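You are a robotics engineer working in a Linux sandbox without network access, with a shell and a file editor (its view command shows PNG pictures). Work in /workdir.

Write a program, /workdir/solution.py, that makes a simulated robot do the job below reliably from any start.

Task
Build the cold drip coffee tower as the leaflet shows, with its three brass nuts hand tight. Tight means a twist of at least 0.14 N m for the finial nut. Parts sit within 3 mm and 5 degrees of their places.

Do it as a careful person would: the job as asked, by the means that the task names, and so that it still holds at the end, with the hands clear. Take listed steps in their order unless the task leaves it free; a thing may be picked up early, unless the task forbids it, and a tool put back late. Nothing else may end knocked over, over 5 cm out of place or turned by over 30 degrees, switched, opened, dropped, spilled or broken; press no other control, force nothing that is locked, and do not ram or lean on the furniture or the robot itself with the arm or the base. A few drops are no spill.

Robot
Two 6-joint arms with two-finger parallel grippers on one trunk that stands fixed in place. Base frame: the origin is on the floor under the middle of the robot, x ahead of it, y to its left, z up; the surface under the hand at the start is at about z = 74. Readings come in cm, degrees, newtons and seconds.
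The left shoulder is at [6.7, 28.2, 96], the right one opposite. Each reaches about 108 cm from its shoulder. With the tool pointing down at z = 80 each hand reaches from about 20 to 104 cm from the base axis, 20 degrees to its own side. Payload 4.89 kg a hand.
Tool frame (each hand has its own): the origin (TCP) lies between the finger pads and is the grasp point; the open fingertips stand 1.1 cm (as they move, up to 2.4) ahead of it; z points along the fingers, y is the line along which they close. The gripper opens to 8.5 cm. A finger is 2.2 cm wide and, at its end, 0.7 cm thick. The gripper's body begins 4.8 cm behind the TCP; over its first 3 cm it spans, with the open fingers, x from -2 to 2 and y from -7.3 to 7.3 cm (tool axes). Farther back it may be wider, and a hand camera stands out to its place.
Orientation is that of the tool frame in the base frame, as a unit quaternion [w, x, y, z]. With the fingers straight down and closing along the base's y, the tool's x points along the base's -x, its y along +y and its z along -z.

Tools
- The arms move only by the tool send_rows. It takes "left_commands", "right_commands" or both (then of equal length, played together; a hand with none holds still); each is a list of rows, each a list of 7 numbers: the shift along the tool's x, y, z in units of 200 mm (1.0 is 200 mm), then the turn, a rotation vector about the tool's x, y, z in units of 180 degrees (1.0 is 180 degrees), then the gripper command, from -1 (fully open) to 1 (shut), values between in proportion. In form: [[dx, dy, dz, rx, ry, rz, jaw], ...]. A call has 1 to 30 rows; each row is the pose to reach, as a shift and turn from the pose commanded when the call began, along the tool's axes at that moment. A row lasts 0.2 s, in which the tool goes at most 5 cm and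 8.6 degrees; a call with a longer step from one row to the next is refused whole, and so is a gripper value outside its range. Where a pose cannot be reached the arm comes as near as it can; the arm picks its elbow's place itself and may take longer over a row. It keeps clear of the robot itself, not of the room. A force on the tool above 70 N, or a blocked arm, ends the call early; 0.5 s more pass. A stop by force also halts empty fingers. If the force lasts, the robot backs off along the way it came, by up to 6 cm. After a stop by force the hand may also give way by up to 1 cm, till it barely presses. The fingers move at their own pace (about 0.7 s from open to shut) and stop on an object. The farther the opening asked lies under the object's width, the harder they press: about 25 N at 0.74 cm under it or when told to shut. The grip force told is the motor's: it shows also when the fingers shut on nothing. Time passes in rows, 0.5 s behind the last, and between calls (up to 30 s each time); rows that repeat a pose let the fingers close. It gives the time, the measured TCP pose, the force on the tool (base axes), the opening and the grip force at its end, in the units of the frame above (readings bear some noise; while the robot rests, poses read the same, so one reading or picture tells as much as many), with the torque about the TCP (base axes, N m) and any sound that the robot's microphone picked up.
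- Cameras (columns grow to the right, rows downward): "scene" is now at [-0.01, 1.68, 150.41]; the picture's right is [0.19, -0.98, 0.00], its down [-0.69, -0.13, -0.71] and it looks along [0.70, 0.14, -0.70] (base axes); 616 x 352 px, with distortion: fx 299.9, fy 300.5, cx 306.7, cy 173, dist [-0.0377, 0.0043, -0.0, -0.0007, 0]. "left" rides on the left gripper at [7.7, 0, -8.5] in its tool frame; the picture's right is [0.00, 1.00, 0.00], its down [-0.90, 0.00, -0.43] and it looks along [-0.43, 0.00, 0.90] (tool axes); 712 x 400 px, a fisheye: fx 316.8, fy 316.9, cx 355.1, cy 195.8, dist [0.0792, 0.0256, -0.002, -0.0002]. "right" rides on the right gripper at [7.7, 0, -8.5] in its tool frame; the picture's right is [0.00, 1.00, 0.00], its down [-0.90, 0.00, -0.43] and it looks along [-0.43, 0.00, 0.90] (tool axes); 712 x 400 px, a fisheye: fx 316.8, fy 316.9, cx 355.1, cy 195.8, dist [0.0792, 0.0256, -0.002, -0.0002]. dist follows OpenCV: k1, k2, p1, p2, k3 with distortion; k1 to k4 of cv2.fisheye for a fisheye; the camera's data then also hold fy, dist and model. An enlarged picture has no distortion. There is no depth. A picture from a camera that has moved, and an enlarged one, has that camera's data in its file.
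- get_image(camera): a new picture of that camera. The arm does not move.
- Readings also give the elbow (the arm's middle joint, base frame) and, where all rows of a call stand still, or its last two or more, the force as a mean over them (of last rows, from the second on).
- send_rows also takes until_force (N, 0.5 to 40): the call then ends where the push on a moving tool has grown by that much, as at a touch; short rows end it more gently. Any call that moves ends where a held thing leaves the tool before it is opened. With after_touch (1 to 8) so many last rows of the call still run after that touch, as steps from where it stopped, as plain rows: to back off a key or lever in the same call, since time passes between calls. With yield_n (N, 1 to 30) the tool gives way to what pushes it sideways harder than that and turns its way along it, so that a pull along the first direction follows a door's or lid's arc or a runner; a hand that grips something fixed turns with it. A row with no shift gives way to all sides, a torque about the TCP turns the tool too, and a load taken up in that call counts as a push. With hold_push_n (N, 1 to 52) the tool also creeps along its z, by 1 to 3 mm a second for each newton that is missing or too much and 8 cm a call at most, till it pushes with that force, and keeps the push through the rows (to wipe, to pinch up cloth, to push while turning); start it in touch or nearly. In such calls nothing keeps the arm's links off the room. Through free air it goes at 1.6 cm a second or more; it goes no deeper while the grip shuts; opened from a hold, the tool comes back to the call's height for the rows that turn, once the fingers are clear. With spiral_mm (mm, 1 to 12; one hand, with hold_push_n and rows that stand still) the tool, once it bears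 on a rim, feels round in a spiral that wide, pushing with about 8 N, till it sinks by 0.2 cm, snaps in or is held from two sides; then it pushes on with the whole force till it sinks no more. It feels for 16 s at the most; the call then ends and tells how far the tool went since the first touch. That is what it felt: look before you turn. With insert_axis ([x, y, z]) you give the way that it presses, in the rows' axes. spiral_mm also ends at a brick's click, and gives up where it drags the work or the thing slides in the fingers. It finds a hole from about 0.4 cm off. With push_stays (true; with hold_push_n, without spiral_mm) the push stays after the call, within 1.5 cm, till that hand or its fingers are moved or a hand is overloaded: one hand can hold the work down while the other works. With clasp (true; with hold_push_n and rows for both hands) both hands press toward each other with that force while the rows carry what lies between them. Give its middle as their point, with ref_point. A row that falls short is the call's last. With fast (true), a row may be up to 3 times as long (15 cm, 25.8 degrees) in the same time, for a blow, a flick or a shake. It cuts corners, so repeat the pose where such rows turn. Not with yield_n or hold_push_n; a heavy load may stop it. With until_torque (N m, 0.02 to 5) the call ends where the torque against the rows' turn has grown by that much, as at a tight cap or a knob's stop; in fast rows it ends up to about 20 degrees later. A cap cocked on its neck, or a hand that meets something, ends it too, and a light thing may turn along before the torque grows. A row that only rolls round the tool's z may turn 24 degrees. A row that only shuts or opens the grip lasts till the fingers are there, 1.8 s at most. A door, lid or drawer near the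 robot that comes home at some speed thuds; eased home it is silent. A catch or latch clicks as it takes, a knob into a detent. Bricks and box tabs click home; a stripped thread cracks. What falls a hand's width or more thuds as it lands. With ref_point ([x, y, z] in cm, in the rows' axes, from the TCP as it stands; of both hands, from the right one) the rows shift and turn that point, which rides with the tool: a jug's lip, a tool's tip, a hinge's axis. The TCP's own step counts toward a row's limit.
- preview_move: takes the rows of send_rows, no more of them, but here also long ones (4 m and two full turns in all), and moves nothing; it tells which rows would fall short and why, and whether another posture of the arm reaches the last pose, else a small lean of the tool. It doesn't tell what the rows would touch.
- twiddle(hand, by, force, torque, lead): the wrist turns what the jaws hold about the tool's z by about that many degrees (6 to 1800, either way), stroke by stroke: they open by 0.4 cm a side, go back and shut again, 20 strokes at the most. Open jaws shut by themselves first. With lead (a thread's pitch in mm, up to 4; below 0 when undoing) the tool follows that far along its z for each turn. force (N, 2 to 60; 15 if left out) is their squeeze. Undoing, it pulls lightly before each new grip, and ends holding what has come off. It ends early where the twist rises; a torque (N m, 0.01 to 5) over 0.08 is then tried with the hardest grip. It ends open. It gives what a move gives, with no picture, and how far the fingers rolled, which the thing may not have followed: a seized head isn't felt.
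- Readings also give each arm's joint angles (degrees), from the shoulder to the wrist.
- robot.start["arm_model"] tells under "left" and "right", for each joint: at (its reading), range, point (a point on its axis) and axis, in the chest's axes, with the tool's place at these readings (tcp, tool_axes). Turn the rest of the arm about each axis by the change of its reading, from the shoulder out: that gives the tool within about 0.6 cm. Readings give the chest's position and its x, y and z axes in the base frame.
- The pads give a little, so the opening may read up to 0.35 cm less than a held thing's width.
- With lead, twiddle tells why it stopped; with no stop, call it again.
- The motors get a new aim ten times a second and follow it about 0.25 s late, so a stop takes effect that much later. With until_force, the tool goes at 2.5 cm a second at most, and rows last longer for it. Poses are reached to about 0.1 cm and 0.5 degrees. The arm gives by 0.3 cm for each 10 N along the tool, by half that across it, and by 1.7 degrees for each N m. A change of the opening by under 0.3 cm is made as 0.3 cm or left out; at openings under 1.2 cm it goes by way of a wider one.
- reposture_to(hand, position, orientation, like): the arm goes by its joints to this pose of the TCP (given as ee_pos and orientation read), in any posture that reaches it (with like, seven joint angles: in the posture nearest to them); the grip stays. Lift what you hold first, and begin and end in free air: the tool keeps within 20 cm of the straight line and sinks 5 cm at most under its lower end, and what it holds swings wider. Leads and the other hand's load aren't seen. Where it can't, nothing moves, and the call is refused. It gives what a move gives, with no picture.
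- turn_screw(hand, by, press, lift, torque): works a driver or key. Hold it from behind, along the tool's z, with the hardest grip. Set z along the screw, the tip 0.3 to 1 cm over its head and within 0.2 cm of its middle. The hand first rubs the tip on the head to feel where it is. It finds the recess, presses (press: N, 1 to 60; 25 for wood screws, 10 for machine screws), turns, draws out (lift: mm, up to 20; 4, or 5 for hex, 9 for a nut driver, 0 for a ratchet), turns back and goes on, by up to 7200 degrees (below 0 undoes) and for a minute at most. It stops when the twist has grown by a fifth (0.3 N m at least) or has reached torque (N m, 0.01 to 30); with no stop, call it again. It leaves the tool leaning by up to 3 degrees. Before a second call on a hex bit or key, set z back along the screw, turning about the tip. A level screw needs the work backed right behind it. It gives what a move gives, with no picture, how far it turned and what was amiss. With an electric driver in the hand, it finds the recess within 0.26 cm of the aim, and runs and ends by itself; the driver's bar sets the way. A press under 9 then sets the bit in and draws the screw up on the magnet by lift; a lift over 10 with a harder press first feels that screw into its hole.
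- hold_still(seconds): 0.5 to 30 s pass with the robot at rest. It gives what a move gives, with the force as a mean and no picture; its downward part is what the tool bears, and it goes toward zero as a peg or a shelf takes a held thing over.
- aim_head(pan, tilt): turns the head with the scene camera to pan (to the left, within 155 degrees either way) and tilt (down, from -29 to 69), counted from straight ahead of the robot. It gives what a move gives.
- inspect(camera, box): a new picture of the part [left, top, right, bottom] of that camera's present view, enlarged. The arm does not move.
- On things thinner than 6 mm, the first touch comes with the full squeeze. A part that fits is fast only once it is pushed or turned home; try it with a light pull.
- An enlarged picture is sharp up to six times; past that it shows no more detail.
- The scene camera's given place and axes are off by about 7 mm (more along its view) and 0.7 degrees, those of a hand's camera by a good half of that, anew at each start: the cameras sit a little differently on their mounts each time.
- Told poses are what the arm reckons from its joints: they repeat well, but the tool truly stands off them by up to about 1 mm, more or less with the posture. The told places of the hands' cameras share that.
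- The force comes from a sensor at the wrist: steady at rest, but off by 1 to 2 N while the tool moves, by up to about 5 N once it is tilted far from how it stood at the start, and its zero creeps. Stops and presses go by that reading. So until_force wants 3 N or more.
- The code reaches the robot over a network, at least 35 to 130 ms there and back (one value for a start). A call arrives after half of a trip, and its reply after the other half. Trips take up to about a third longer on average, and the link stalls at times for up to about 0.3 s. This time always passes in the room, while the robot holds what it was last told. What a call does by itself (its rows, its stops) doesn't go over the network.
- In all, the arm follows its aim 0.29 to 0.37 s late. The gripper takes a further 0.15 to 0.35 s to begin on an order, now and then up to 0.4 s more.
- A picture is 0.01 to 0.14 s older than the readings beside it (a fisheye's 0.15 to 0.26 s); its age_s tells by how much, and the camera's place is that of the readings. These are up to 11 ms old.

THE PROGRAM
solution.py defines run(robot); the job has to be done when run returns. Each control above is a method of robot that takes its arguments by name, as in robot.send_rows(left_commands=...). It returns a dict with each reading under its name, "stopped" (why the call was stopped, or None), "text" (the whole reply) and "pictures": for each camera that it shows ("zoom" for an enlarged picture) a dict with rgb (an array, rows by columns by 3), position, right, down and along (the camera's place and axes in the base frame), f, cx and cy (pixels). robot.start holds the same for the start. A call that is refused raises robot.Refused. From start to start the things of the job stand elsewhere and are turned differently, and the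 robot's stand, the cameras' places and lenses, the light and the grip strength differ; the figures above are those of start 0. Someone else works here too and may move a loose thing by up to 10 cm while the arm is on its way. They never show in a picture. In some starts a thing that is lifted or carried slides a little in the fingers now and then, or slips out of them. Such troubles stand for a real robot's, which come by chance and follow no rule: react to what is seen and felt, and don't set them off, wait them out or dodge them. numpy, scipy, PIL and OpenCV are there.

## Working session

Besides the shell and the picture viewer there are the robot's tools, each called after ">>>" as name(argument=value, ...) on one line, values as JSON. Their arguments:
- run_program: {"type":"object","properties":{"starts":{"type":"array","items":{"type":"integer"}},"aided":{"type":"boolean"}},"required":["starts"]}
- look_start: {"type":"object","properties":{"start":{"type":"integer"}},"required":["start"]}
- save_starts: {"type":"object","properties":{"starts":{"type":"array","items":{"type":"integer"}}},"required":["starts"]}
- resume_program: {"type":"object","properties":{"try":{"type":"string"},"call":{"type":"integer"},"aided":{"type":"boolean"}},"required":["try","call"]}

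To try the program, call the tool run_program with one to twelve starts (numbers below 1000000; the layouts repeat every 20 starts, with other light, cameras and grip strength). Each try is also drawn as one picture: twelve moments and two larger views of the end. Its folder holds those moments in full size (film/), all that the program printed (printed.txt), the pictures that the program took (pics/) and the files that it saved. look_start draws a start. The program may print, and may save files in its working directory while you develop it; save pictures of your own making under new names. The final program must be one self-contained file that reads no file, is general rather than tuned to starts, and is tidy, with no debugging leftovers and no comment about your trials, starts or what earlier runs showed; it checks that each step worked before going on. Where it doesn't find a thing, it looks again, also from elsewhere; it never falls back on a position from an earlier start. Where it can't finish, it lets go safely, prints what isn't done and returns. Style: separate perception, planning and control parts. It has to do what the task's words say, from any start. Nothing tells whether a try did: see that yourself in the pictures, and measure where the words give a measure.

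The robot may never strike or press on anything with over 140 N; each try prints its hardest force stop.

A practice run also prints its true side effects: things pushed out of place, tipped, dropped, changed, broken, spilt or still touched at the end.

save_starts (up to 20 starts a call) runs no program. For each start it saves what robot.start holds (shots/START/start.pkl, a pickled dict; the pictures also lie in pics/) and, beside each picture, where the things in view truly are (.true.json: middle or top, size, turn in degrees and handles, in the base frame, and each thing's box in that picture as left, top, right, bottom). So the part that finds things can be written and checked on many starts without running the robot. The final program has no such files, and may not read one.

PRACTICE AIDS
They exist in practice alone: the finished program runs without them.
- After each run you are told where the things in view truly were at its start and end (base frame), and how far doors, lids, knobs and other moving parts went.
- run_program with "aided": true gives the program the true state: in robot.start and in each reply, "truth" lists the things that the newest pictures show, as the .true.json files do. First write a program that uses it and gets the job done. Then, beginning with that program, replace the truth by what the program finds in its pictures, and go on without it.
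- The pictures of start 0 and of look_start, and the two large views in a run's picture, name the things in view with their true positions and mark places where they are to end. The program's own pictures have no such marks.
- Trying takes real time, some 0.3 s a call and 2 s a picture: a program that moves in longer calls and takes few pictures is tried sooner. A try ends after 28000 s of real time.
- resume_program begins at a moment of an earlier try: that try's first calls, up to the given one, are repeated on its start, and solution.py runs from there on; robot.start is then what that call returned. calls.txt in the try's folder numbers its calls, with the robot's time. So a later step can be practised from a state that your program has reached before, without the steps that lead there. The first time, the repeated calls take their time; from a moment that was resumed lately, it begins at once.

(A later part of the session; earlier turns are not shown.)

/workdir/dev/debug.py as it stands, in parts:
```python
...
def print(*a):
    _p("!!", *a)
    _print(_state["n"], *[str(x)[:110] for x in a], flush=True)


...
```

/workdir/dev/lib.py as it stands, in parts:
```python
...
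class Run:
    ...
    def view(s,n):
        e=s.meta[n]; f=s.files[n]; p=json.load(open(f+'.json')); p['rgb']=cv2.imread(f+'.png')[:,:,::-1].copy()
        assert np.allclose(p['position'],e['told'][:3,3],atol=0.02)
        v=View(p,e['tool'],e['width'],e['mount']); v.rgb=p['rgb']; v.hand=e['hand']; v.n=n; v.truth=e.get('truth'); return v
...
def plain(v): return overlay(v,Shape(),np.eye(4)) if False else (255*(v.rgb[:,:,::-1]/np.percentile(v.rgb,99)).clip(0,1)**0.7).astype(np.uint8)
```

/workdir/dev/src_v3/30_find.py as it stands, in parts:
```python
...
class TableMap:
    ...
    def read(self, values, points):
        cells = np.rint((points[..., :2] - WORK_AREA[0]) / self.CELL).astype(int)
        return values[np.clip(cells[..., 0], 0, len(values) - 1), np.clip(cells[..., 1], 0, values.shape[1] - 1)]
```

>>> run_program(starts=[33,34,35,36,37,38,39,40])

```text
start 33: the program ran to its end; ended at 9012 s after 3814 calls; force stops 0; side effects: none; picture: runs/029_start33/film.png
truly, at the start (base frame, cm): tower foot middle [79.0, 24.2, 75.7], turned 101.0 degrees; long column middle [84.8, -3.6, 82.2], turned -82.0 degrees; studded column middle [78.8, -4.5, 81.2], turned -82.0 degrees; long column middle [85.5, -8.8, 82.2], turned -82.0 degrees; studded column middle [79.6, -9.6, 81.2], turned -82.0 degrees; long column middle [86.3, -13.9, 82.2], turned -82.0 degrees; studded column middle [80.3, -14.8, 81.2], turned -82.0 degrees; tower shelf middle [74.8, 43.1, 76.0], turned -83.0 degrees; tower shelf middle [92.6, 43.5, 76.0], turned -85.0 degrees; carafe middle [89.2, 62.0, 78.0], turned -75.0 degrees; carafe funnel middle [79.3, 57.1, 75.0], turned -17.0 degrees; filter holder middle [69.0, 62.7, 75.5], turned -178.0 degrees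; filter disc middle [65.2, 29.8, 75.1], turned -151.0 degrees; amber grounds barrel middle [99.3, -9.7, 76.9], turned 167.0 degrees; drip spreader middle [76.9, -24.4, 74.8], turned 132.0 degrees; drip valve middle [104.9, 8.7, 75.7], turned 103.0 degrees
truly, at the end (base frame, cm): tower foot middle [71.1, 20.3, 75.7], turned 111.0 degrees; long column middle [66.2, 18.5, 94.4], turned 20.0 degrees; studded column middle [76.9, 16.7, 82.2], turned -69.0 degrees; long column middle [76.8, 16.7, 94.4], turned -70.0 degrees; studded column middle [73.0, 26.8, 82.2], turned -159.0 degrees; long column middle [73.1, 26.7, 94.4], turned -160.0 degrees; studded column middle [66.2, 18.4, 82.2], turned -159.0 degrees; tower shelf middle [70.6, 20.0, 86.6], turned 111.0 degrees; tower shelf middle [70.5, 20.1, 99.6], turned 110.0 degrees; carafe middle [72.0, 20.6, 80.0], turned -104.0 degrees; carafe funnel middle [72.1, 20.7, 84.1], turned -56.0 degrees; filter holder middle [72.0, 20.6, 87.2], turned 173.0 degrees; filter disc middle [72.0, 20.6, 88.7], turned -159.0 degrees; amber grounds barrel middle [72.0, 20.7, 90.9], turned 165.0 degrees; drip spreader middle [72.0, 20.7, 93.9], turned 176.0 degrees; drip valve middle [104.9, 8.7, 75.7], turned 103.0 degrees
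287 Setback: the fingers didn't get hold of the spreader
495 Setback: the nut doesn't go home
609 Setback: the nut doesn't go home
721 Setback: the nut doesn't go home
835 Setback: the nut doesn't go home
949 Setback: the nut doesn't go home
1063 Setback: the nut doesn't go home
1177 Setback: the nut doesn't go home
1291 Setback: the nut doesn't go home
1406 Setback: the nut doesn't go home
1519 Setback: the nut doesn't go home
1633 Setback: the nut doesn't go home
1747 Setback: the nut doesn't go home
1861 Setback: the nut doesn't go home
1975 Setback: the nut doesn't go home
2089 Setback: the nut doesn't go home
2201 Setback: the nut doesn't go home
2317 Setback: the nut doesn't go home
2433 Setback: the nut doesn't go home
2547 Setback: the nut doesn't go home
2661 Setback: the nut doesn't go home
2775 Setback: the nut doesn't go home
2889 Setback: the nut doesn't go home
3003 Setback: the nut doesn't go home
3117 Setback: the nut doesn't go home
3231 Setback: the nut doesn't go home
3345 Setback: the nut doesn't go home
3459 Setback: the nut doesn't go home
3573 Setback: the nut doesn't go home
3688 Setback: the nut doesn't go home
3802 Setback: the nut doesn't go home
3802 Stopped: there were too many setbacks
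3814 Not done: nut, nut, nut, valve, water glass, lid

start 34: the program ran to its end; ended at 1790 s after 656 calls; force stops 0; side effects: none; picture: runs/029_start34/film.png
truly, at the start (base frame, cm): tower foot middle [78.4, 20.0, 75.7], turned -91.0 degrees; long column middle [81.3, -9.4, 82.2], turned -72.0 degrees; studded column middle [75.6, -11.3, 81.2], turned -72.0 degrees; long column middle [82.9, -14.4, 82.2], turned -72.0 degrees; studded column middle [77.2, -16.3, 81.2], turned -72.0 degrees; long column middle [84.5, -19.3, 82.2], turned -72.0 degrees; studded column middle [78.8, -21.2, 81.2], turned -72.0 degrees; tower shelf middle [70.0, 37.0, 76.0], turned -90.0 degrees; tower shelf middle [87.8, 38.0, 76.0], turned -88.0 degrees; carafe middle [77.6, 53.8, 78.0], turned -94.0 degrees; carafe funnel middle [65.3, 51.8, 75.0], turned 117.0 degrees; filter holder middle [92.7, 53.2, 75.5], turned 127.0 degrees; filter disc middle [94.5, -17.9, 75.1], turned -9.0 degrees; amber grounds barrel middle [65.8, 5.9, 76.9], turned -40.0 degrees; drip spreader middle [90.4, -30.5, 74.8], turned 153.0 degrees; drip valve middle [95.9, 15.2, 75.7], turned -68.0 degrees
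truly, at the end (base frame, cm): tower foot middle [71.4, 15.1, 75.7], turned -103.0 degrees; long column middle [76.6, 13.9, 83.2], turned -16.0 degrees; studded column middle [76.6, 13.9, 95.2], turned -18.0 degrees; long column middle [68.7, 21.3, 83.2], turned -15.0 degrees; studded column middle [68.7, 21.3, 95.2], turned -15.0 degrees; long column middle [66.2, 10.8, 83.2], turned 74.0 degrees; studded column middle [66.2, 10.8, 95.2], turned 73.0 degrees; tower shelf middle [72.0, 15.0, 99.6], turned -103.0 degrees; tower shelf middle [72.0, 15.0, 88.4], turned -104.0 degrees; carafe middle [70.5, 15.3, 80.0], turned -128.0 degrees; carafe funnel middle [70.5, 15.3, 84.1], turned 84.0 degrees; filter holder middle [70.5, 15.4, 89.0], turned 92.0 degrees; filter disc middle [70.5, 15.3, 90.5], turned 28.0 degrees; amber grounds barrel middle [70.5, 15.3, 92.7], turned -34.0 degrees; drip spreader middle [70.4, 15.3, 95.7], turned -161.0 degrees; drip valve middle [70.6, 15.4, 100.5], turned -58.0 degrees
656 The tower stands, with its three nuts tight.

start 35: the program ran to its end; ended at 1850 s after 681 calls; force stops 0; side effects: none; picture: runs/029_start35/film.png
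truly, at the start (base frame, cm): tower foot middle [86.7, 20.0, 75.7], turned -90.0 degrees; long column middle [90.0, -14.8, 82.2], turned -88.0 degrees; studded column middle [84.0, -14.9, 81.2], turned -88.0 degrees; long column middle [90.2, -19.9, 82.2], turned -88.0 degrees; studded column middle [84.2, -20.1, 81.2], turned -88.0 degrees; long column middle [90.3, -25.1, 82.2], turned -88.0 degrees; studded column middle [84.3, -25.3, 81.2], turned -88.0 degrees; tower shelf middle [73.8, 39.4, 76.0], turned 81.0 degrees; tower shelf middle [97.5, 37.0, 76.0], turned -89.0 degrees; carafe middle [92.3, 52.1, 78.0], turned -89.0 degrees; carafe funnel middle [89.2, 61.9, 75.0], turned 163.0 degrees; filter holder middle [70.7, 60.5, 75.5], turned -36.0 degrees; filter disc middle [73.4, -29.5, 75.1], turned -134.0 degrees; amber grounds barrel middle [103.6, -18.0, 76.9], turned -123.0 degrees; drip spreader middle [71.9, -15.7, 74.8], turned 114.0 degrees; drip valve middle [68.6, 8.2, 75.7], turned -143.0 degrees
truly, at the end (base frame, cm): tower foot middle [75.5, 9.1, 75.7], turned -96.0 degrees; long column middle [80.8, 8.5, 83.2], turned -98.0 degrees; studded column middle [70.9, 4.2, 95.2], turned -101.0 degrees; long column middle [72.0, 14.9, 83.2], turned -97.0 degrees; studded column middle [72.0, 14.9, 95.2], turned -97.0 degrees; long column middle [70.9, 4.2, 83.2], turned -99.0 degrees; studded column middle [80.7, 8.6, 95.2], turned -99.0 degrees; tower shelf middle [76.1, 9.0, 88.4], turned -96.0 degrees; tower shelf middle [76.1, 9.0, 99.6], turned -96.0 degrees; carafe middle [74.5, 9.2, 80.0], turned -125.0 degrees; carafe funnel middle [74.5, 9.3, 84.1], turned 126.0 degrees; filter holder middle [74.6, 9.3, 89.0], turned -73.0 degrees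; filter disc middle [74.6, 9.2, 90.5], turned -101.0 degrees; amber grounds barrel middle [74.5, 9.3, 92.7], turned -99.0 degrees; drip spreader middle [74.5, 9.3, 95.7], turned 158.0 degrees; drip valve middle [74.6, 9.2, 100.5], turned -88.0 degrees
681 The tower stands, with its three nuts tight.

start 36: the program ran to its end; ended at 1769 s after 633 calls; force stops 0; side effects: none; picture: runs/029_start36/film.png
truly, at the start (base frame, cm): tower foot middle [78.2, 14.4, 75.7], turned -96.0 degrees; long column middle [85.3, -17.7, 82.2], turned -86.0 degrees; studded column middle [79.3, -18.1, 81.2], turned -86.0 degrees; long column middle [85.7, -22.9, 82.2], turned -86.0 degrees; studded column middle [79.7, -23.3, 81.2], turned -86.0 degrees; long column middle [86.0, -28.1, 82.2], turned -86.0 degrees; studded column middle [80.0, -28.5, 81.2], turned -86.0 degrees; tower shelf middle [70.0, 36.8, 76.0], turned 180.0 degrees; tower shelf middle [93.6, 34.3, 76.0], turned -81.0 degrees; carafe middle [87.6, 60.1, 78.0], turned -109.0 degrees; carafe funnel middle [91.1, 48.3, 75.0], turned -57.0 degrees; filter holder middle [74.2, 58.4, 75.5], turned 137.0 degrees; filter disc middle [64.5, 8.0, 75.1], turned -96.0 degrees; amber grounds barrel middle [68.9, -32.9, 76.9], turned 76.0 degrees; drip spreader middle [76.2, -9.1, 74.8], turned 158.0 degrees; drip valve middle [100.8, -16.5, 75.7], turned 87.0 degrees
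truly, at the end (base frame, cm): tower foot middle [75.4, 12.2, 75.7], turned -99.0 degrees; long column middle [72.2, 18.2, 83.2], turned -100.0 degrees; studded column middle [72.2, 18.2, 95.2], turned -100.0 degrees; long column middle [80.6, 11.4, 83.2], turned -99.0 degrees; studded column middle [80.6, 11.4, 95.2], turned -99.0 degrees; long column middle [70.5, 7.6, 83.2], turned 80.0 degrees; studded column middle [70.5, 7.6, 95.2], turned 80.0 degrees; tower shelf middle [76.0, 12.1, 99.6], turned -100.0 degrees; tower shelf middle [76.0, 12.2, 88.4], turned -99.0 degrees; carafe middle [74.5, 12.3, 80.0], turned -138.0 degrees; carafe funnel middle [74.5, 12.3, 84.1], turned -87.0 degrees; filter holder middle [74.4, 12.4, 89.0], turned 108.0 degrees; filter disc middle [74.4, 12.4, 90.5], turned -95.0 degrees; amber grounds barrel middle [74.4, 12.4, 92.7], turned 126.0 degrees; drip spreader middle [74.5, 12.4, 95.7], turned -171.0 degrees; drip valve middle [74.5, 12.3, 100.5], turned 127.0 degrees
633 The tower stands, with its three nuts tight.

start 37: the program ran to its end; ended at 863 s after 324 calls; force stops 0; side effects: none; picture: runs/029_start37/film.png
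truly, at the start (base frame, cm): tower foot middle [82.6, 3.4, 75.7], turned -89.0 degrees; long column middle [87.2, -25.9, 82.2], turned -87.0 degrees; studded column middle [81.2, -26.2, 81.2], turned -87.0 degrees; long column middle [87.4, -31.1, 82.2], turned -87.0 degrees; studded column middle [81.4, -31.4, 81.2], turned -87.0 degrees; long column middle [87.6, -36.3, 82.2], turned -87.0 degrees; studded column middle [81.7, -36.6, 81.2], turned -87.0 degrees; tower shelf middle [68.1, 29.6, 75.7], turned 107.0 degrees; tower shelf middle [87.5, 23.7, 76.0], turned -94.0 degrees; carafe middle [94.7, 38.8, 78.0], turned 153.0 degrees; carafe funnel middle [82.9, 35.7, 75.0], turned -4.0 degrees; filter holder middle [71.7, 45.1, 75.5], turned -179.0 degrees; filter disc middle [82.7, -11.4, 75.1], turned -69.0 degrees; amber grounds barrel middle [104.7, -32.6, 76.9], turned -59.0 degrees; drip spreader middle [77.9, -46.0, 74.8], turned 67.0 degrees; drip valve middle [62.1, -12.6, 75.7], turned 101.0 degrees
truly, at the end (base frame, cm): tower foot middle [74.4, 1.4, 75.7], turned -49.0 degrees; studded column middle [78.5, 4.8, 95.2], turned -48.0 degrees; long column middle [67.8, 2.7, 83.3], turned -49.0 degrees; studded column middle [67.9, 2.7, 95.2], turned -49.0 degrees; long column middle [74.9, -5.4, 83.2], turned -49.0 degrees; studded column middle [74.9, -5.4, 95.2], turned -49.0 degrees; tower shelf middle [74.9, 1.7, 88.4], turned -49.0 degrees; tower shelf middle [69.8, -12.7, 75.7], turned -141.0 degrees; carafe middle [73.8, 0.8, 80.0], turned 126.0 degrees; carafe funnel middle [73.9, 0.7, 84.1], turned -75.0 degrees; filter holder middle [73.7, 0.7, 89.0], turned 152.0 degrees; filter disc middle [73.8, 0.8, 90.5], turned -87.0 degrees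; amber grounds barrel middle [73.7, 0.7, 92.7], turned -28.0 degrees; drip spreader middle [73.8, 0.7, 95.7], turned 100.0 degrees; drip valve middle [59.6, -14.7, 75.7], turned 95.0 degrees; water flask middle [108.1, -15.2, 78.5], turned 31.0 degrees
78 Setback: the carafe isn't where it should be
180 Setback: the shelf slipped out of the fingers
323 Stopped: no arm finds a way to fit the shelf
324 Not done: shelf, nut, nut, nut, valve, water glass, lid

start 38: the program ran to its end; ended at 1785 s after 666 calls; force stops 0; side effects: none; picture: runs/029_start38/film.png
truly, at the start (base frame, cm): tower foot middle [81.9, 3.0, 75.7], turned -89.0 degrees; long column middle [80.8, -21.8, 82.2], turned -72.0 degrees; studded column middle [75.1, -23.6, 81.2], turned -72.0 degrees; long column middle [82.4, -26.7, 82.2], turned -72.0 degrees; studded column middle [76.7, -28.6, 81.2], turned -72.0 degrees; long column middle [84.0, -31.7, 82.2], turned -72.0 degrees; studded column middle [78.3, -33.5, 81.2], turned -72.0 degrees; tower shelf middle [70.3, 23.2, 76.0], turned -89.0 degrees; tower shelf middle [86.5, 19.4, 76.0], turned 178.0 degrees; carafe middle [88.9, 49.6, 78.0], turned 114.0 degrees; carafe funnel middle [72.6, 45.9, 75.0], turned -57.0 degrees; filter holder middle [83.0, 35.1, 75.5], turned -68.0 degrees; filter disc middle [87.7, -12.1, 75.1], turned -31.0 degrees; amber grounds barrel middle [98.0, -4.8, 76.9], turned 110.0 degrees; drip spreader middle [96.7, -30.2, 74.8], turned 80.0 degrees; drip valve middle [67.4, -9.3, 75.7], turned -57.0 degrees
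truly, at the end (base frame, cm): tower foot middle [73.4, -4.8, 75.7], turned -97.0 degrees; long column middle [70.0, 1.1, 83.2], turned -8.0 degrees; studded column middle [70.0, 1.0, 95.2], turned -9.0 degrees; long column middle [68.7, -9.6, 83.2], turned 85.0 degrees; studded column middle [68.7, -9.6, 95.2], turned 85.0 degrees; long column middle [78.6, -5.4, 83.2], turned -7.0 degrees; studded column middle [78.6, -5.4, 95.2], turned -7.0 degrees; tower shelf middle [74.0, -4.8, 88.4], turned -97.0 degrees; tower shelf middle [74.0, -4.8, 99.6], turned -97.0 degrees; carafe middle [72.5, -4.7, 80.0], turned 77.0 degrees; carafe funnel middle [72.5, -4.7, 84.1], turned -95.0 degrees; filter holder middle [72.4, -4.7, 89.0], turned -75.0 degrees; filter disc middle [72.5, -4.7, 90.5], turned 53.0 degrees; amber grounds barrel middle [72.4, -4.7, 92.7], turned 94.0 degrees; drip spreader middle [72.4, -4.7, 95.7], turned 103.0 degrees; drip valve middle [72.4, -4.7, 100.5], turned -85.0 degrees
666 The tower stands, with its three nuts tight.

start 39: the program ran to its end; ended at 1874 s after 688 calls; force stops 0; side effects: none; picture: runs/029_start39/film.png
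truly, at the start (base frame, cm): tower foot middle [89.6, 9.8, 75.7], turned 6.0 degrees; long column middle [86.0, -18.8, 82.2], turned -90.0 degrees; studded column middle [80.0, -18.8, 81.2], turned -90.0 degrees; long column middle [86.0, -24.0, 82.2], turned -90.0 degrees; studded column middle [80.0, -24.0, 81.2], turned -90.0 degrees; long column middle [86.0, -29.2, 82.2], turned -90.0 degrees; studded column middle [80.0, -29.2, 81.2], turned -90.0 degrees; tower shelf middle [67.4, 29.8, 76.0], turned 100.0 degrees; tower shelf middle [90.8, 32.5, 76.0], turned 106.0 degrees; carafe middle [94.2, 49.8, 78.0], turned -33.0 degrees; carafe funnel middle [71.4, 55.1, 75.0], turned 1.0 degrees; filter holder middle [80.8, 57.0, 75.5], turned -62.0 degrees; filter disc middle [79.7, -9.2, 75.1], turned 133.0 degrees; amber grounds barrel middle [79.6, -37.8, 76.9], turned -145.0 degrees; drip spreader middle [66.2, -27.1, 74.8], turned 52.0 degrees; drip valve middle [95.1, -13.5, 75.7], turned 84.0 degrees
truly, at the end (base frame, cm): tower foot middle [72.9, 3.8, 75.7], turned -19.0 degrees; long column middle [76.7, -1.8, 83.2], turned 162.0 degrees; studded column middle [76.7, -1.8, 95.2], turned 162.0 degrees; long column middle [66.5, 1.7, 83.2], turned 162.0 degrees; studded column middle [66.5, 1.7, 95.2], turned 162.0 degrees; long column middle [74.6, 8.8, 83.2], turned -19.0 degrees; studded column middle [74.6, 8.8, 95.2], turned -19.0 degrees; tower shelf middle [73.1, 4.4, 99.6], turned -19.0 degrees; tower shelf middle [73.1, 4.4, 88.4], turned -19.0 degrees; carafe middle [72.6, 2.9, 80.0], turned -61.0 degrees; carafe funnel middle [72.6, 2.8, 84.1], turned -38.0 degrees; filter holder middle [72.6, 2.9, 89.0], turned -132.0 degrees; filter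 disc middle [72.6, 2.9, 90.5], turned 104.0 degrees; amber grounds barrel middle [72.6, 2.9, 92.7], turned -84.0 degrees; drip spreader middle [72.7, 2.9, 95.7], turned 83.0 degrees; drip valve middle [72.6, 2.9, 100.5], turned 86.0 degrees
688 The tower stands, with its three nuts tight.

start 40: the program ran to its end; ended at 1790 s after 652 calls; force stops 0; side effects: none; picture: runs/029_start40/film.png
truly, at the start (base frame, cm): tower foot middle [82.9, 18.0, 75.7], turned -90.0 degrees; long column middle [78.9, -16.2, 82.2], turned -84.0 degrees; studded column middle [72.9, -16.8, 81.2], turned -84.0 degrees; long column middle [79.5, -21.3, 82.2], turned -84.0 degrees; studded column middle [73.5, -22.0, 81.2], turned -84.0 degrees; long column middle [80.0, -26.5, 82.2], turned -84.0 degrees; studded column middle [74.1, -27.2, 81.2], turned -84.0 degrees; tower shelf middle [76.3, 39.6, 76.0], turned -36.0 degrees; tower shelf middle [103.2, 22.3, 74.6], turned 10.0 degrees; carafe middle [67.8, 61.6, 78.0], turned -3.0 degrees; carafe funnel middle [84.6, 61.2, 75.0], turned 121.0 degrees; filter holder middle [97.9, 51.0, 75.5], turned -128.0 degrees; filter disc middle [84.5, 3.5, 75.1], turned -53.0 degrees; amber grounds barrel middle [89.1, -27.5, 76.9], turned 75.0 degrees; drip spreader middle [63.5, -21.7, 74.8], turned -142.0 degrees; drip valve middle [72.6, -0.5, 75.7], turned 97.0 degrees
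truly, at the end (base frame, cm): tower foot middle [76.7, 12.7, 75.7], turned -98.0 degrees; long column middle [81.9, 12.0, 83.2], turned -8.0 degrees; studded column middle [81.8, 12.0, 95.2], turned -9.0 degrees; long column middle [73.3, 18.6, 83.2], turned -8.0 degrees; studded column middle [73.3, 18.6, 95.2], turned -99.0 degrees; long column middle [71.9, 8.0, 83.2], turned 80.0 degrees; studded column middle [71.9, 8.0, 95.2], turned 78.0 degrees; tower shelf middle [77.2, 12.7, 88.4], turned -98.0 degrees; tower shelf middle [77.2, 12.6, 99.6], turned -98.0 degrees; carafe middle [75.8, 12.9, 80.0], turned -42.0 degrees; carafe funnel middle [75.7, 12.9, 84.1], turned 82.0 degrees; filter holder middle [75.7, 12.9, 89.0], turned -155.0 degrees; amber grounds barrel middle [75.6, 12.9, 92.7], turned 108.0 degrees; drip spreader middle [75.6, 12.9, 95.7], turned -109.0 degrees; drip valve middle [75.7, 12.9, 100.5], turned 70.0 degrees; water flask middle [75.7, 12.9, 105.1], turned 172.0 degrees
652 The tower stands, with its three nuts tight.
```

```bash
cd /workdir; python dev/summ.py runs/029* | cut -c1-1100; grep -n "stock\|column" runs/029_start33/debug.txt | cut -c1-260 | head -50
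```

```text
029_start33 stock min 0.25 | P:disc l15 | tow s#113foo(1.39;0.18) s#113foo(1.13;0.48) s#113foo(1.22;0.59) | tow s#122foo(0.74;0.69) s#122foo(0.83;0.69) s#122foo(1.51;0.24) s#122foo(1.21;0.18) | tow s#131foo(0.65;0.67) s#131foo(0.85;0.68) s#131foo(1.46;0.22) | cara l | funn l | long r | long l | long l15 | shel l p-1.8 s#231she(0.11;0.37) | hold l s#240she*(0.12;0.36) p-1.9 s#247fil*(0.09;0.32) | disc l-15 s#255she*(0.29;0.33) p-0.6 s#262fil*(0.29;0.45) | barr r30 s#273she*(0.24;0.23) p-0.9 s#280bar*(0.30;0.46) | spre r15 !!the fingers didn't get hold of the sprea!! | spre r15 s#311she*(0.40;0.48) p-1.8 s#318spr*(0.27;0.38) | stud l15 s#330she*(0.13;0.25) p-1.8 | stud l15 s#346she*(0.06;0.32) p-1.8 | stud l30 h#362(-0.1,0.0,-0.0;0.37) s#362she*(0.21;0.24) p-1.8 | shel l p2.5 .. | nut l15 p0.9 ...... p0.9 ................ p0.9 ................ !!the nut doesn't go home!! | nut r15 p0.9 ...... p1.0 ................ p0.9 ................ !!the nut doesn't go home!! | nut r15 p0.9 ...... p0.9 ................ p0.9 ................ !!the nut doesn't go home!! | nut l15 p0.9 ...... p0.7 ...

029_start34 stock min 0.28 | P:barr r | P:nut l15 | tow s#96foo(0.72;0.69) s#96foo(0.76;0.69) s#96foo(1.84;0.33) s#96foo(0.43;0.17) | tow s#105foo(0.61;0.71) s#105foo(0.84;0.71) s#105foo(1.86;0.26) s#105foo(0.62;0.18) | cara l | funn l | long r | long l15 | long r15 s#179foo*(0.26;0.63) | shel l | hold l | disc r15 | barr l | spre r15 | stud r | stud l h#301(-0.1,0.0,1.2;0.68) | stud l15 | shel l | nut l15 | T 2199 +14.0 | nut r15 | T 2199 +9.0 | nut r30 | T 2199 +1.0 | valv l30 | glas r15 h#630(-0.1,0.0,-0.0;0.39) | lid l15 !!The tower stands, with its three nuts ti!! 

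029_start35 stock min 0.33 | P:nut r15 | P:valv r | tow s#90foo(0.99;0.68) s#90foo(1.90;0.51) s#90foo(1.65;0.04) | tow s#99foo(1.16;0.68) s#99foo(1.87;0.68) s#99foo(1.75;0.07) | tow s#108foo(1.12;0.67) s#108foo(1.88;0.68) s#108foo(1.80;0.06) | tow s#117foo(1.18;0.68) s#117foo(1.76;0.54) s#117foo(1.30;0.04) | cara l | funn l | long r | long r | long r15 | shel l | hold l | disc r15 | barr r30 | spre l | stud r | stud r15 | stud r15 | shel l s#334she*(0.27;0.82) | nut l15 | T 2199 +26.0 | nut r15 | T 2199 +30.0 | nut r30 | T 2200 +8.0 | valv r15 | glas l30 | P:lid r-38 | lid r30 !!The tower stands, with its three nuts ti!! 

029_start36 stock min 0.3 | P:disc r15 | tow s#76foo(1.63;0.71) s#76foo(1.57;0.72) s#76foo(1.83;0.05) | cara l | funn l | long r s#116foo*(0.26;0.44) | long r15 | long r15 | shel l | hold l | disc r15 | barr r15 | spre r15 | stud r | stud r15 | stud r30 | shel l | nut l-15 | T 2199 +52.0 | nut l15 | T 2200 +8.0 | nut r30 | T 2199 +9.0 | valv r30 | P:glas r-45 | glas l15 | lid r30 !!The tower stands, with its three nuts ti!! 

029_start37 stock min 0.21 | tow s#58foo(0.76;0.64) s#58foo(1.29;0.60) s#58foo(1.56;0.10) | tow s#67foo(0.95;0.68) s#67foo(1.33;0.69) s#67foo(0.48;0.10) | tow s#76foo(0.89;0.67) s#76foo(1.44;0.34) s#76foo(1.68;0.12) | cara l s#78car(0.63;0.00) !!the carafe isn't where it should be!! | cara l | funn l | long r p0.2 | long r | long r | shel l !!the shelf slipped out of the fingers!! s#193she(1.39;0.42) | shel l s#195foo*(0.04;0.33) h#205(-0.1,-0.0,0.6;0.80) | hold l | disc r15 | barr r30 | spre r | stud r | stud r | stud r15 p0.4 !!Stopped: no arm finds a way to fit the s!! !!Not done: shelf, nut, nut, nut, valve, w!! 

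029_start38 stock min 0.27 | P:nut l-15 | P:valv r | tow s#90foo(0.95;0.55) s#90foo(1.90;0.23) s#90foo(1.18;0.11) | tow s#99foo(0.62;0.57) s#99foo(0.87;0.55) s#99foo(1.81;0.22) s#99foo(1.26;0.09) | tow s#108foo(1.06;0.55) s#108foo(1.90;0.20) | cara l | funn l | long r | long r | long r | shel l | hold l | disc r-15 | barr r30 | spre r15 | stud r | stud r | stud r | shel l | nut l15 | T 2199 +14.0 | nut l15 | T 2198 +8.0 | nut l15 | T 2199 +8.0 | valv r | P:glas r-38 | glas r | lid r15 !!The tower stands, with its three nuts ti!! 

029_start39 stock min 0.23 | P:nut r15 | P:nut l-15 | P:nut r15 | tow s#107foo(0.66;0.61) s#107foo(0.84;0.61) s#107foo(1.62;0.21) s#107foo(1.16;0.10) | tow s#116foo(0.70;0.59) s#116foo(0.78;0.61) s#116foo(1.47;0.20) s#116foo(1.51;0.11) | tow s#125foo(0.78;0.60) s#125foo(0.71;0.58) s#125foo(1.47;0.20) s#125foo(0.71;0.04) | tow s#135foo(1.42;0.38) s#135foo(1.31;0.67) s#135foo(1.66;0.13) | tow s#145foo(0.67;0.56) s#145foo(0.82;0.52) s#145foo(1.42;0.19) | cara l | funn l | long r | long r | long r | shel l | hold l | disc r15 | barr r | spre r | stud r | stud r | stud r15 | shel l | nut l15 | T 2203 +35.0 | nut r15 s#473she*(0.28;0.82) | T 2198 +9.0 | nut r15 | T 2199 +8.0 | valv r15 | glas r15 | lid r15 !!The tower stands, with its three nuts ti!! 

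029_start40 stock min 0.32 | P:disc l15 | P:nut l-15 | tow s#86foo(0.80;0.57) s#86foo(0.66;0.57) s#86foo(1.94;0.36) s#86foo(1.04;0.15) | tow s#95foo(0.85;0.59) s#95foo(0.63;0.59) s#95foo(1.96;0.37) s#95foo(1.29;0.12) | cara l | funn l | long r p1.2 ..... | long l15 | long r15 | shel l | hold l15 | disc l15 | barr r15 | spre l | stud r | stud l | stud l15 p0.3 | shel l20 | nut l15 | T 2199 +15.0 | nut l15 | T 2200 +9.0 | nut l15 | T 2200 +8.0 | valv l15 h#610(0.2,0.0,0.6;0.61) | glas r30 | lid l15 !!The tower stands, with its three nuts ti!! 

3:stock foot[80. 24.]0.71 rack[82. -9.]1.00 shelf[73. 43.]0.86 shelf[91. 43.]0.63 carafe[89. 62.]0.47 funnel[79. 57.]0.46 filter[69. 63.]0.57 filter[65. 30.]0.58 barrel[ 99. -10.]0.36 spread[ 77. -24.]0.27 nut[100.  22.]0.69 nut[63. 11.]0.65 nut[66.  7.]0.64 v
64:[161 t=474 cpu=124] FIT long column right pitch 0 from [ 80.21 -14.77  75.  ] to [66.13 18.52 76.  ]
65:   see#164 long column at [ 80.22 -14.83  75.  ] moved [ 0.   -0.06 -0.  ] rot [ 0.   -0.    6.85] score 0.55
69:   held#171 long column slip [ 0.02 -0.02  0.01  0.07  0.06 -0.01] score 0.44
74:   see#178 long column* at [66.13 18.35 76.  ] moved [-0.1  -0.06 -0.  ] rot [-0.   -0.    1.48] score 0.53
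75:[178 t=523 cpu=125] FIT long column left pitch 0 from [78.77 -4.47 75.  ] to [76.91 16.67 76.  ]
76:   see#182 long column at [78.9  -4.37 75.  ] moved [ 0.13  0.1  -0.  ] rot [ 0.   -0.    4.13] score 0.55
80:   held#188 long column slip [ 0.02 -0.01  0.02  0.03 -0.49  0.02] score 0.51
85:   see#195 long column* at [76.83 16.75 76.  ] moved [ 0.   -0.04 -0.  ] rot [ 0.  0. -1.] score 0.55
86:[195 t=570 cpu=126] FIT long column left pitch 15 from [79.49 -9.62 75.  ] to [72.99 26.91 76.  ]
87:   see#197 long column at [79.68 -9.44 75.  ] moved [0.19 0.18 0.  ] rot [0.   0.   5.54] score 0.58
91:   held#204 long column slip [ 0.04 -0.01  0.01  0.07  0.25 -0.08] score 0.62
96:   see#211 long column* at [73.   26.91 76.  ] moved [ 0.05  0.   -0.  ] rot [ 0.    0.   -0.31] score 0.55
159:[318 t=884 cpu=135] FIT studded column left pitch 15 from [84.71 -3.63 75.  ] to [66.04 18.57 89.  ]
160:   see#323 studded column at [84.83 -3.51 75.  ] moved [ 0.12  0.12 -0.  ] rot [-0.    0.    0.44] score 0.51
164:   held#330 studded column slip [-0.01  0.02  0.   -0.01 -0.02  0.02] score 0.43
169:   see#337 studded column* at [65.99 18.36 89.  ] moved [-0.01 -0.06 -0.  ] rot [ 0.   -0.   -0.33] score 0.69
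170:[337 t=939 cpu=136] FIT studded column left pitch 15 from [85.43 -8.78 75.  ] to [76.69 16.72 89.  ]
171:   see#340 studded column at [85.55 -8.67 75.  ] moved [ 0.12  0.11 -0.  ] rot [ 0.  -0.  -0.9] score 0.53
175:   held#346 studded column slip [ 0.    0.04  0.   -0.01  0.08  0.03] score 0.49
180:   see#353 studded column* at [76.76 16.71 89.  ] moved [ 0.01 -0.01 -0.  ] rot [ 0.    0.   -0.68] score 0.67
181:[353 t=982 cpu=137] FIT studded column left pitch 30 from [ 86.15 -13.93  75.  ] to [72.89 26.83 89.  ]
182:   see#355 studded column at [ 86.27 -13.81  75.  ] moved [ 0.12  0.13 -0.  ] rot [0.   0.   2.79] score 0.55
186:   held#362 studded column slip [-0.05  0.04 -0.03  0.01  0.13  0.  ] score 0.37
191:   see#369 studded column* at [72.84 27.15 89.  ] moved [-0.09  0.16 -0.  ] rot [-0.  0. -1.] score 0.72
```

```bash
cd /workdir; grep -v "feel#\|grip " runs/029_start37/debug.txt | cut -c1-240 | sed -n '1,200p' | grep -n "stock\|!!\|shelf\|search\|strayed\|PARK\|TEXT\|STOP"
```

```text
3:stock foot[82.  3.]0.68 rack[ 85. -31.]1.00 shelf[70. 30.]0.82 shelf[86. 24.]0.79 carafe[95. 39.]0.51 funnel[83. 36.]0.54 filter[72. 45.]0.71 filter[ 83. -11.]0.55 barrel[105. -33.]0.41 spread[ 78. -46.]0.21 nut[95. 13.]0.67 nut[66.  8.]0.6
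28:!! Setback: the carafe isn't where it should be
29:   search carafe from [94.76 38.8  74.  ]
30:   strayed carafe [81, 85, 88] ['at [95.86 47.52 78.  ] tilt 0 score 0.46', 'at [95.72 48.22 78.  ] tilt 0 score 0.16', 'at [95.04 47.18 78.  ] tilt 0 score 0.13']
67:[169 t=450 cpu=43] FIT shelf left pitch 0 from [86.07 23.82 75.53] to [73.76  0.74 87.8 ]
69:   see#175 shelf at [86.07 23.81 75.4 ] moved [-0.01 -0.01 -0.13] rot [-0.27 -0.14  0.05] score 0.96
70:   STOP 180 send_rows stopped in row 27 (left hand): the held thing left the tool; the commanded pose is now the measured one
71:!! Setback: the shelf slipped out of the fingers
72:   search shelf from [73.77  0.73 94.54]
73:   strayed shelf [183, 187, 190] ['at [68.2   0.94 76.64] tilt 2 score 0.19']
75:   see#193 shelf at [69.1  -0.15 76.03] moved [ 0.88 -1.08 -0.01] rot [ 0.16  1.15 -0.95] score 0.42
76:[193 t=521 cpu=49] FIT shelf left pitch 0 from [69.7  30.   75.04] to [73.86  0.76 87.8 ]
79:   see#198 shelf at [69.68 30.   75.05] moved [-0.02 -0.    0.01] rot [ 0.34  0.05 -0.03] score 0.95
81:   held#205 shelf slip [-0.07 -0.03  0.56 -0.46  0.79 -0.06] score 0.80
83:   see#212 shelf at [73.9   0.76 87.81] moved [ 0.07 -0.02  0.01] rot [ 0.01  0.05 -0.05] score 0.91
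88:   see#221 shelf* at [73.94  0.79 87.8 ] moved [0.04 0.03 0.  ] rot [ 0.   -0.    0.08] score 0.88
95:   see#237 shelf* at [73.85  0.72 87.8 ] moved [-0.09 -0.07  0.  ] rot [ 0.   -0.    0.11] score 0.86
102:   see#253 shelf* at [73.85  0.75 87.8 ] moved [0.   0.03 0.  ] rot [ 0.   -0.    0.01] score 0.79
109:   see#269 shelf* at [73.86  0.8  87.8 ] moved [0.01 0.04 0.  ] rot [-0.    0.   -0.04] score 0.76
116:   see#284 shelf* at [73.81  0.78 87.8 ] moved [-0.05 -0.01  0.  ] rot [ 0.  -0.  -0.1] score 0.88
123:   see#300 shelf* at [73.85  0.77 87.8 ] moved [ 0.04 -0.01  0.  ] rot [ 0. -0.  0.] score 0.90
130:   see#316 shelf* at [73.79  0.71 87.8 ] moved [-0.06 -0.06  0.  ] rot [ 0.   -0.   -0.03] score 0.97
133:!! Stopped: no arm finds a way to fit the shelf
134:!! Not done: shelf, nut, nut, nut, valve, water glass, lid
```

View /workdir/runs/029_start37/film.png

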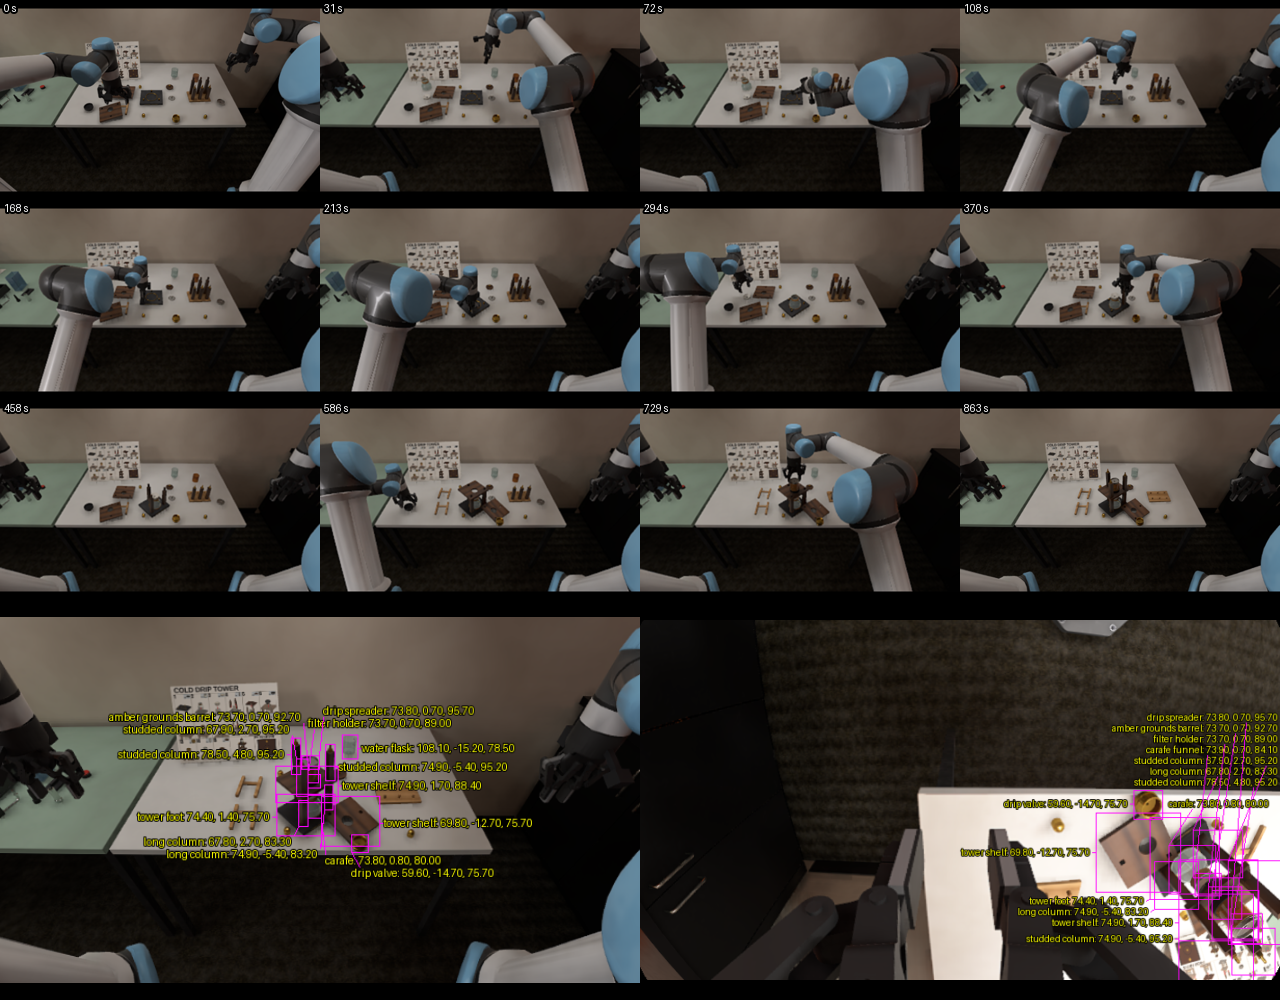

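```bash
cd /workdir; cat dev/mont.py; cat > /tmp/a.py <<'E'
exec(open('/workdir/dev/lib.py').read())
R=Run(29,37)
ims=[plain(R.view(n)) for n in (183,187,190,193)]
print([i.shape for i in ims])
ims=[cv2.resize(i,(800,int(800*i.shape[0]/i.shape[1]))) for i in ims]
H=max(i.shape[0] for i in ims); ims=[cv2.copyMakeBorder(i,0,H-i.shape[0],0,0,0) for i in ims]
cv2.imwrite('/tmp/m.png',np.vstack([np.hstack(ims[:2]),np.hstack(ims[2:])]))
E
python /tmp/a.py; sed -n 60,76p runs/029_start37/debug.txt | cut -c1-200; sed -n 175,182p runs/029_start37/calls.txt
```

```text
import sys,cv2,numpy as np
def mont(files,out,cols=2,scale=1.0,label=True):
    ims=[cv2.imread(f) if isinstance(f,str) else f for f in files]
    if scale!=1: ims=[cv2.resize(i,None,fx=scale,fy=scale,interpolation=cv2.INTER_CUBIC if scale>1 else cv2.INTER_AREA) for i in ims]
    h=max(i.shape[0] for i in ims); w=max(i.shape[1] for i in ims)
    rows=(len(ims)+cols-1)//cols
    M=np.zeros((rows*h,cols*w,3),np.uint8)
    for k,i in enumerate(ims):
        i=i.copy()
        if label and isinstance(files[k],str): cv2.putText(i,files[k].split('/')[-1],(3,14),0,0.5,(0,255,0),1)
        M[k//cols*h:k//cols*h+i.shape[0],k%cols*w:k%cols*w+i.shape[1]]=i
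    cv2.imwrite(out,M)
if __name__=='__main__':
    mont(sys.argv[4:],sys.argv[1],int(sys.argv[2]),float(sys.argv[3]))
[(712, 712, 3), (712, 712, 3), (712, 712, 3), (712, 712, 3)]
[122 t=325 cpu=40] FIT long column right pitch 0 from [ 87.72 -36.31  75.  ] to [75.01 -5.34 76.  ]
   see#125 long column at [ 87.63 -36.31  75.  ] moved [-0.09  0.01  0.  ] rot [ 0.   -0.   -0.43] score 0.72
   feel#127 free off [-0.    0.04  0.01] F [ 0.4  0.4 -0.3] T [-0.08  0.05  0.02]
   grip 0.90 -> 2.00 32N F [ 0.4  0.3 -0.2]
   carry#131 t=358.7 [ 88. -36. 104.] [ 83. -20. 104.] [ 83. -20.  94.] [75. -5. 94.]
   held#132 long column slip [ 0.09 -0.03  0.05 -0.16 -1.31 -0.03] score 0.61
   see#132 foot* at [73.75  0.77 74.  ] moved [-0.05 -0.02  0.  ] rot [ 0.   -0.    0.04] score 0.44
   feel#134 free off [-0.06 -0.02 -0.01] F [-0.1  0.7 -0.6] T [-0.11 -0.02 -0.02]
   feel#136 touch off [-0.02 -0.04  2.25] F [0.2 0.5 0.4] T [-0.15  0.03 -0.02]
   proud 0.25 side [-0.04 -0.02]
   see#139 long column* at [74.94 -5.4  76.  ] moved [-0.02 -0.04  0.  ] rot [ 0.   -0.   -0.99] score 0.74
[139 t=373 cpu=42] FIT long column right pitch 0 from [ 87.54 -31.12  75.  ] to [67.84  2.79 76.  ]
   see#141 long column at [ 87.4  -31.12  75.  ] moved [-0.14  0.    0.  ] rot [ 0.   -0.   -0.66] score 0.74
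   feel#143 free off [ 0.01  0.02 -0.06] F [0.5 0.7 0.1] T [-0.1   0.06  0.01]
   grip 0.90 -> 2.00 31N F [0.4 0.7 0.3]
   carry#146 t=396.8 [ 87. -31. 104.] [ 68.   3. 104.] [68.  3. 94.]
   held#147 long column slip [-0.02 -0.03 -0.01 -0.21  0.19  0.05] score 0.92
175 469.2 s inspect
176 471.2 s send_rows
177 477.7 s send_rows
178 479.2 s send_rows
179 481.5 s send_rows
180 487.3 s send_rows
181 492.5 s send_rows
182 494.0 s send_rows
```

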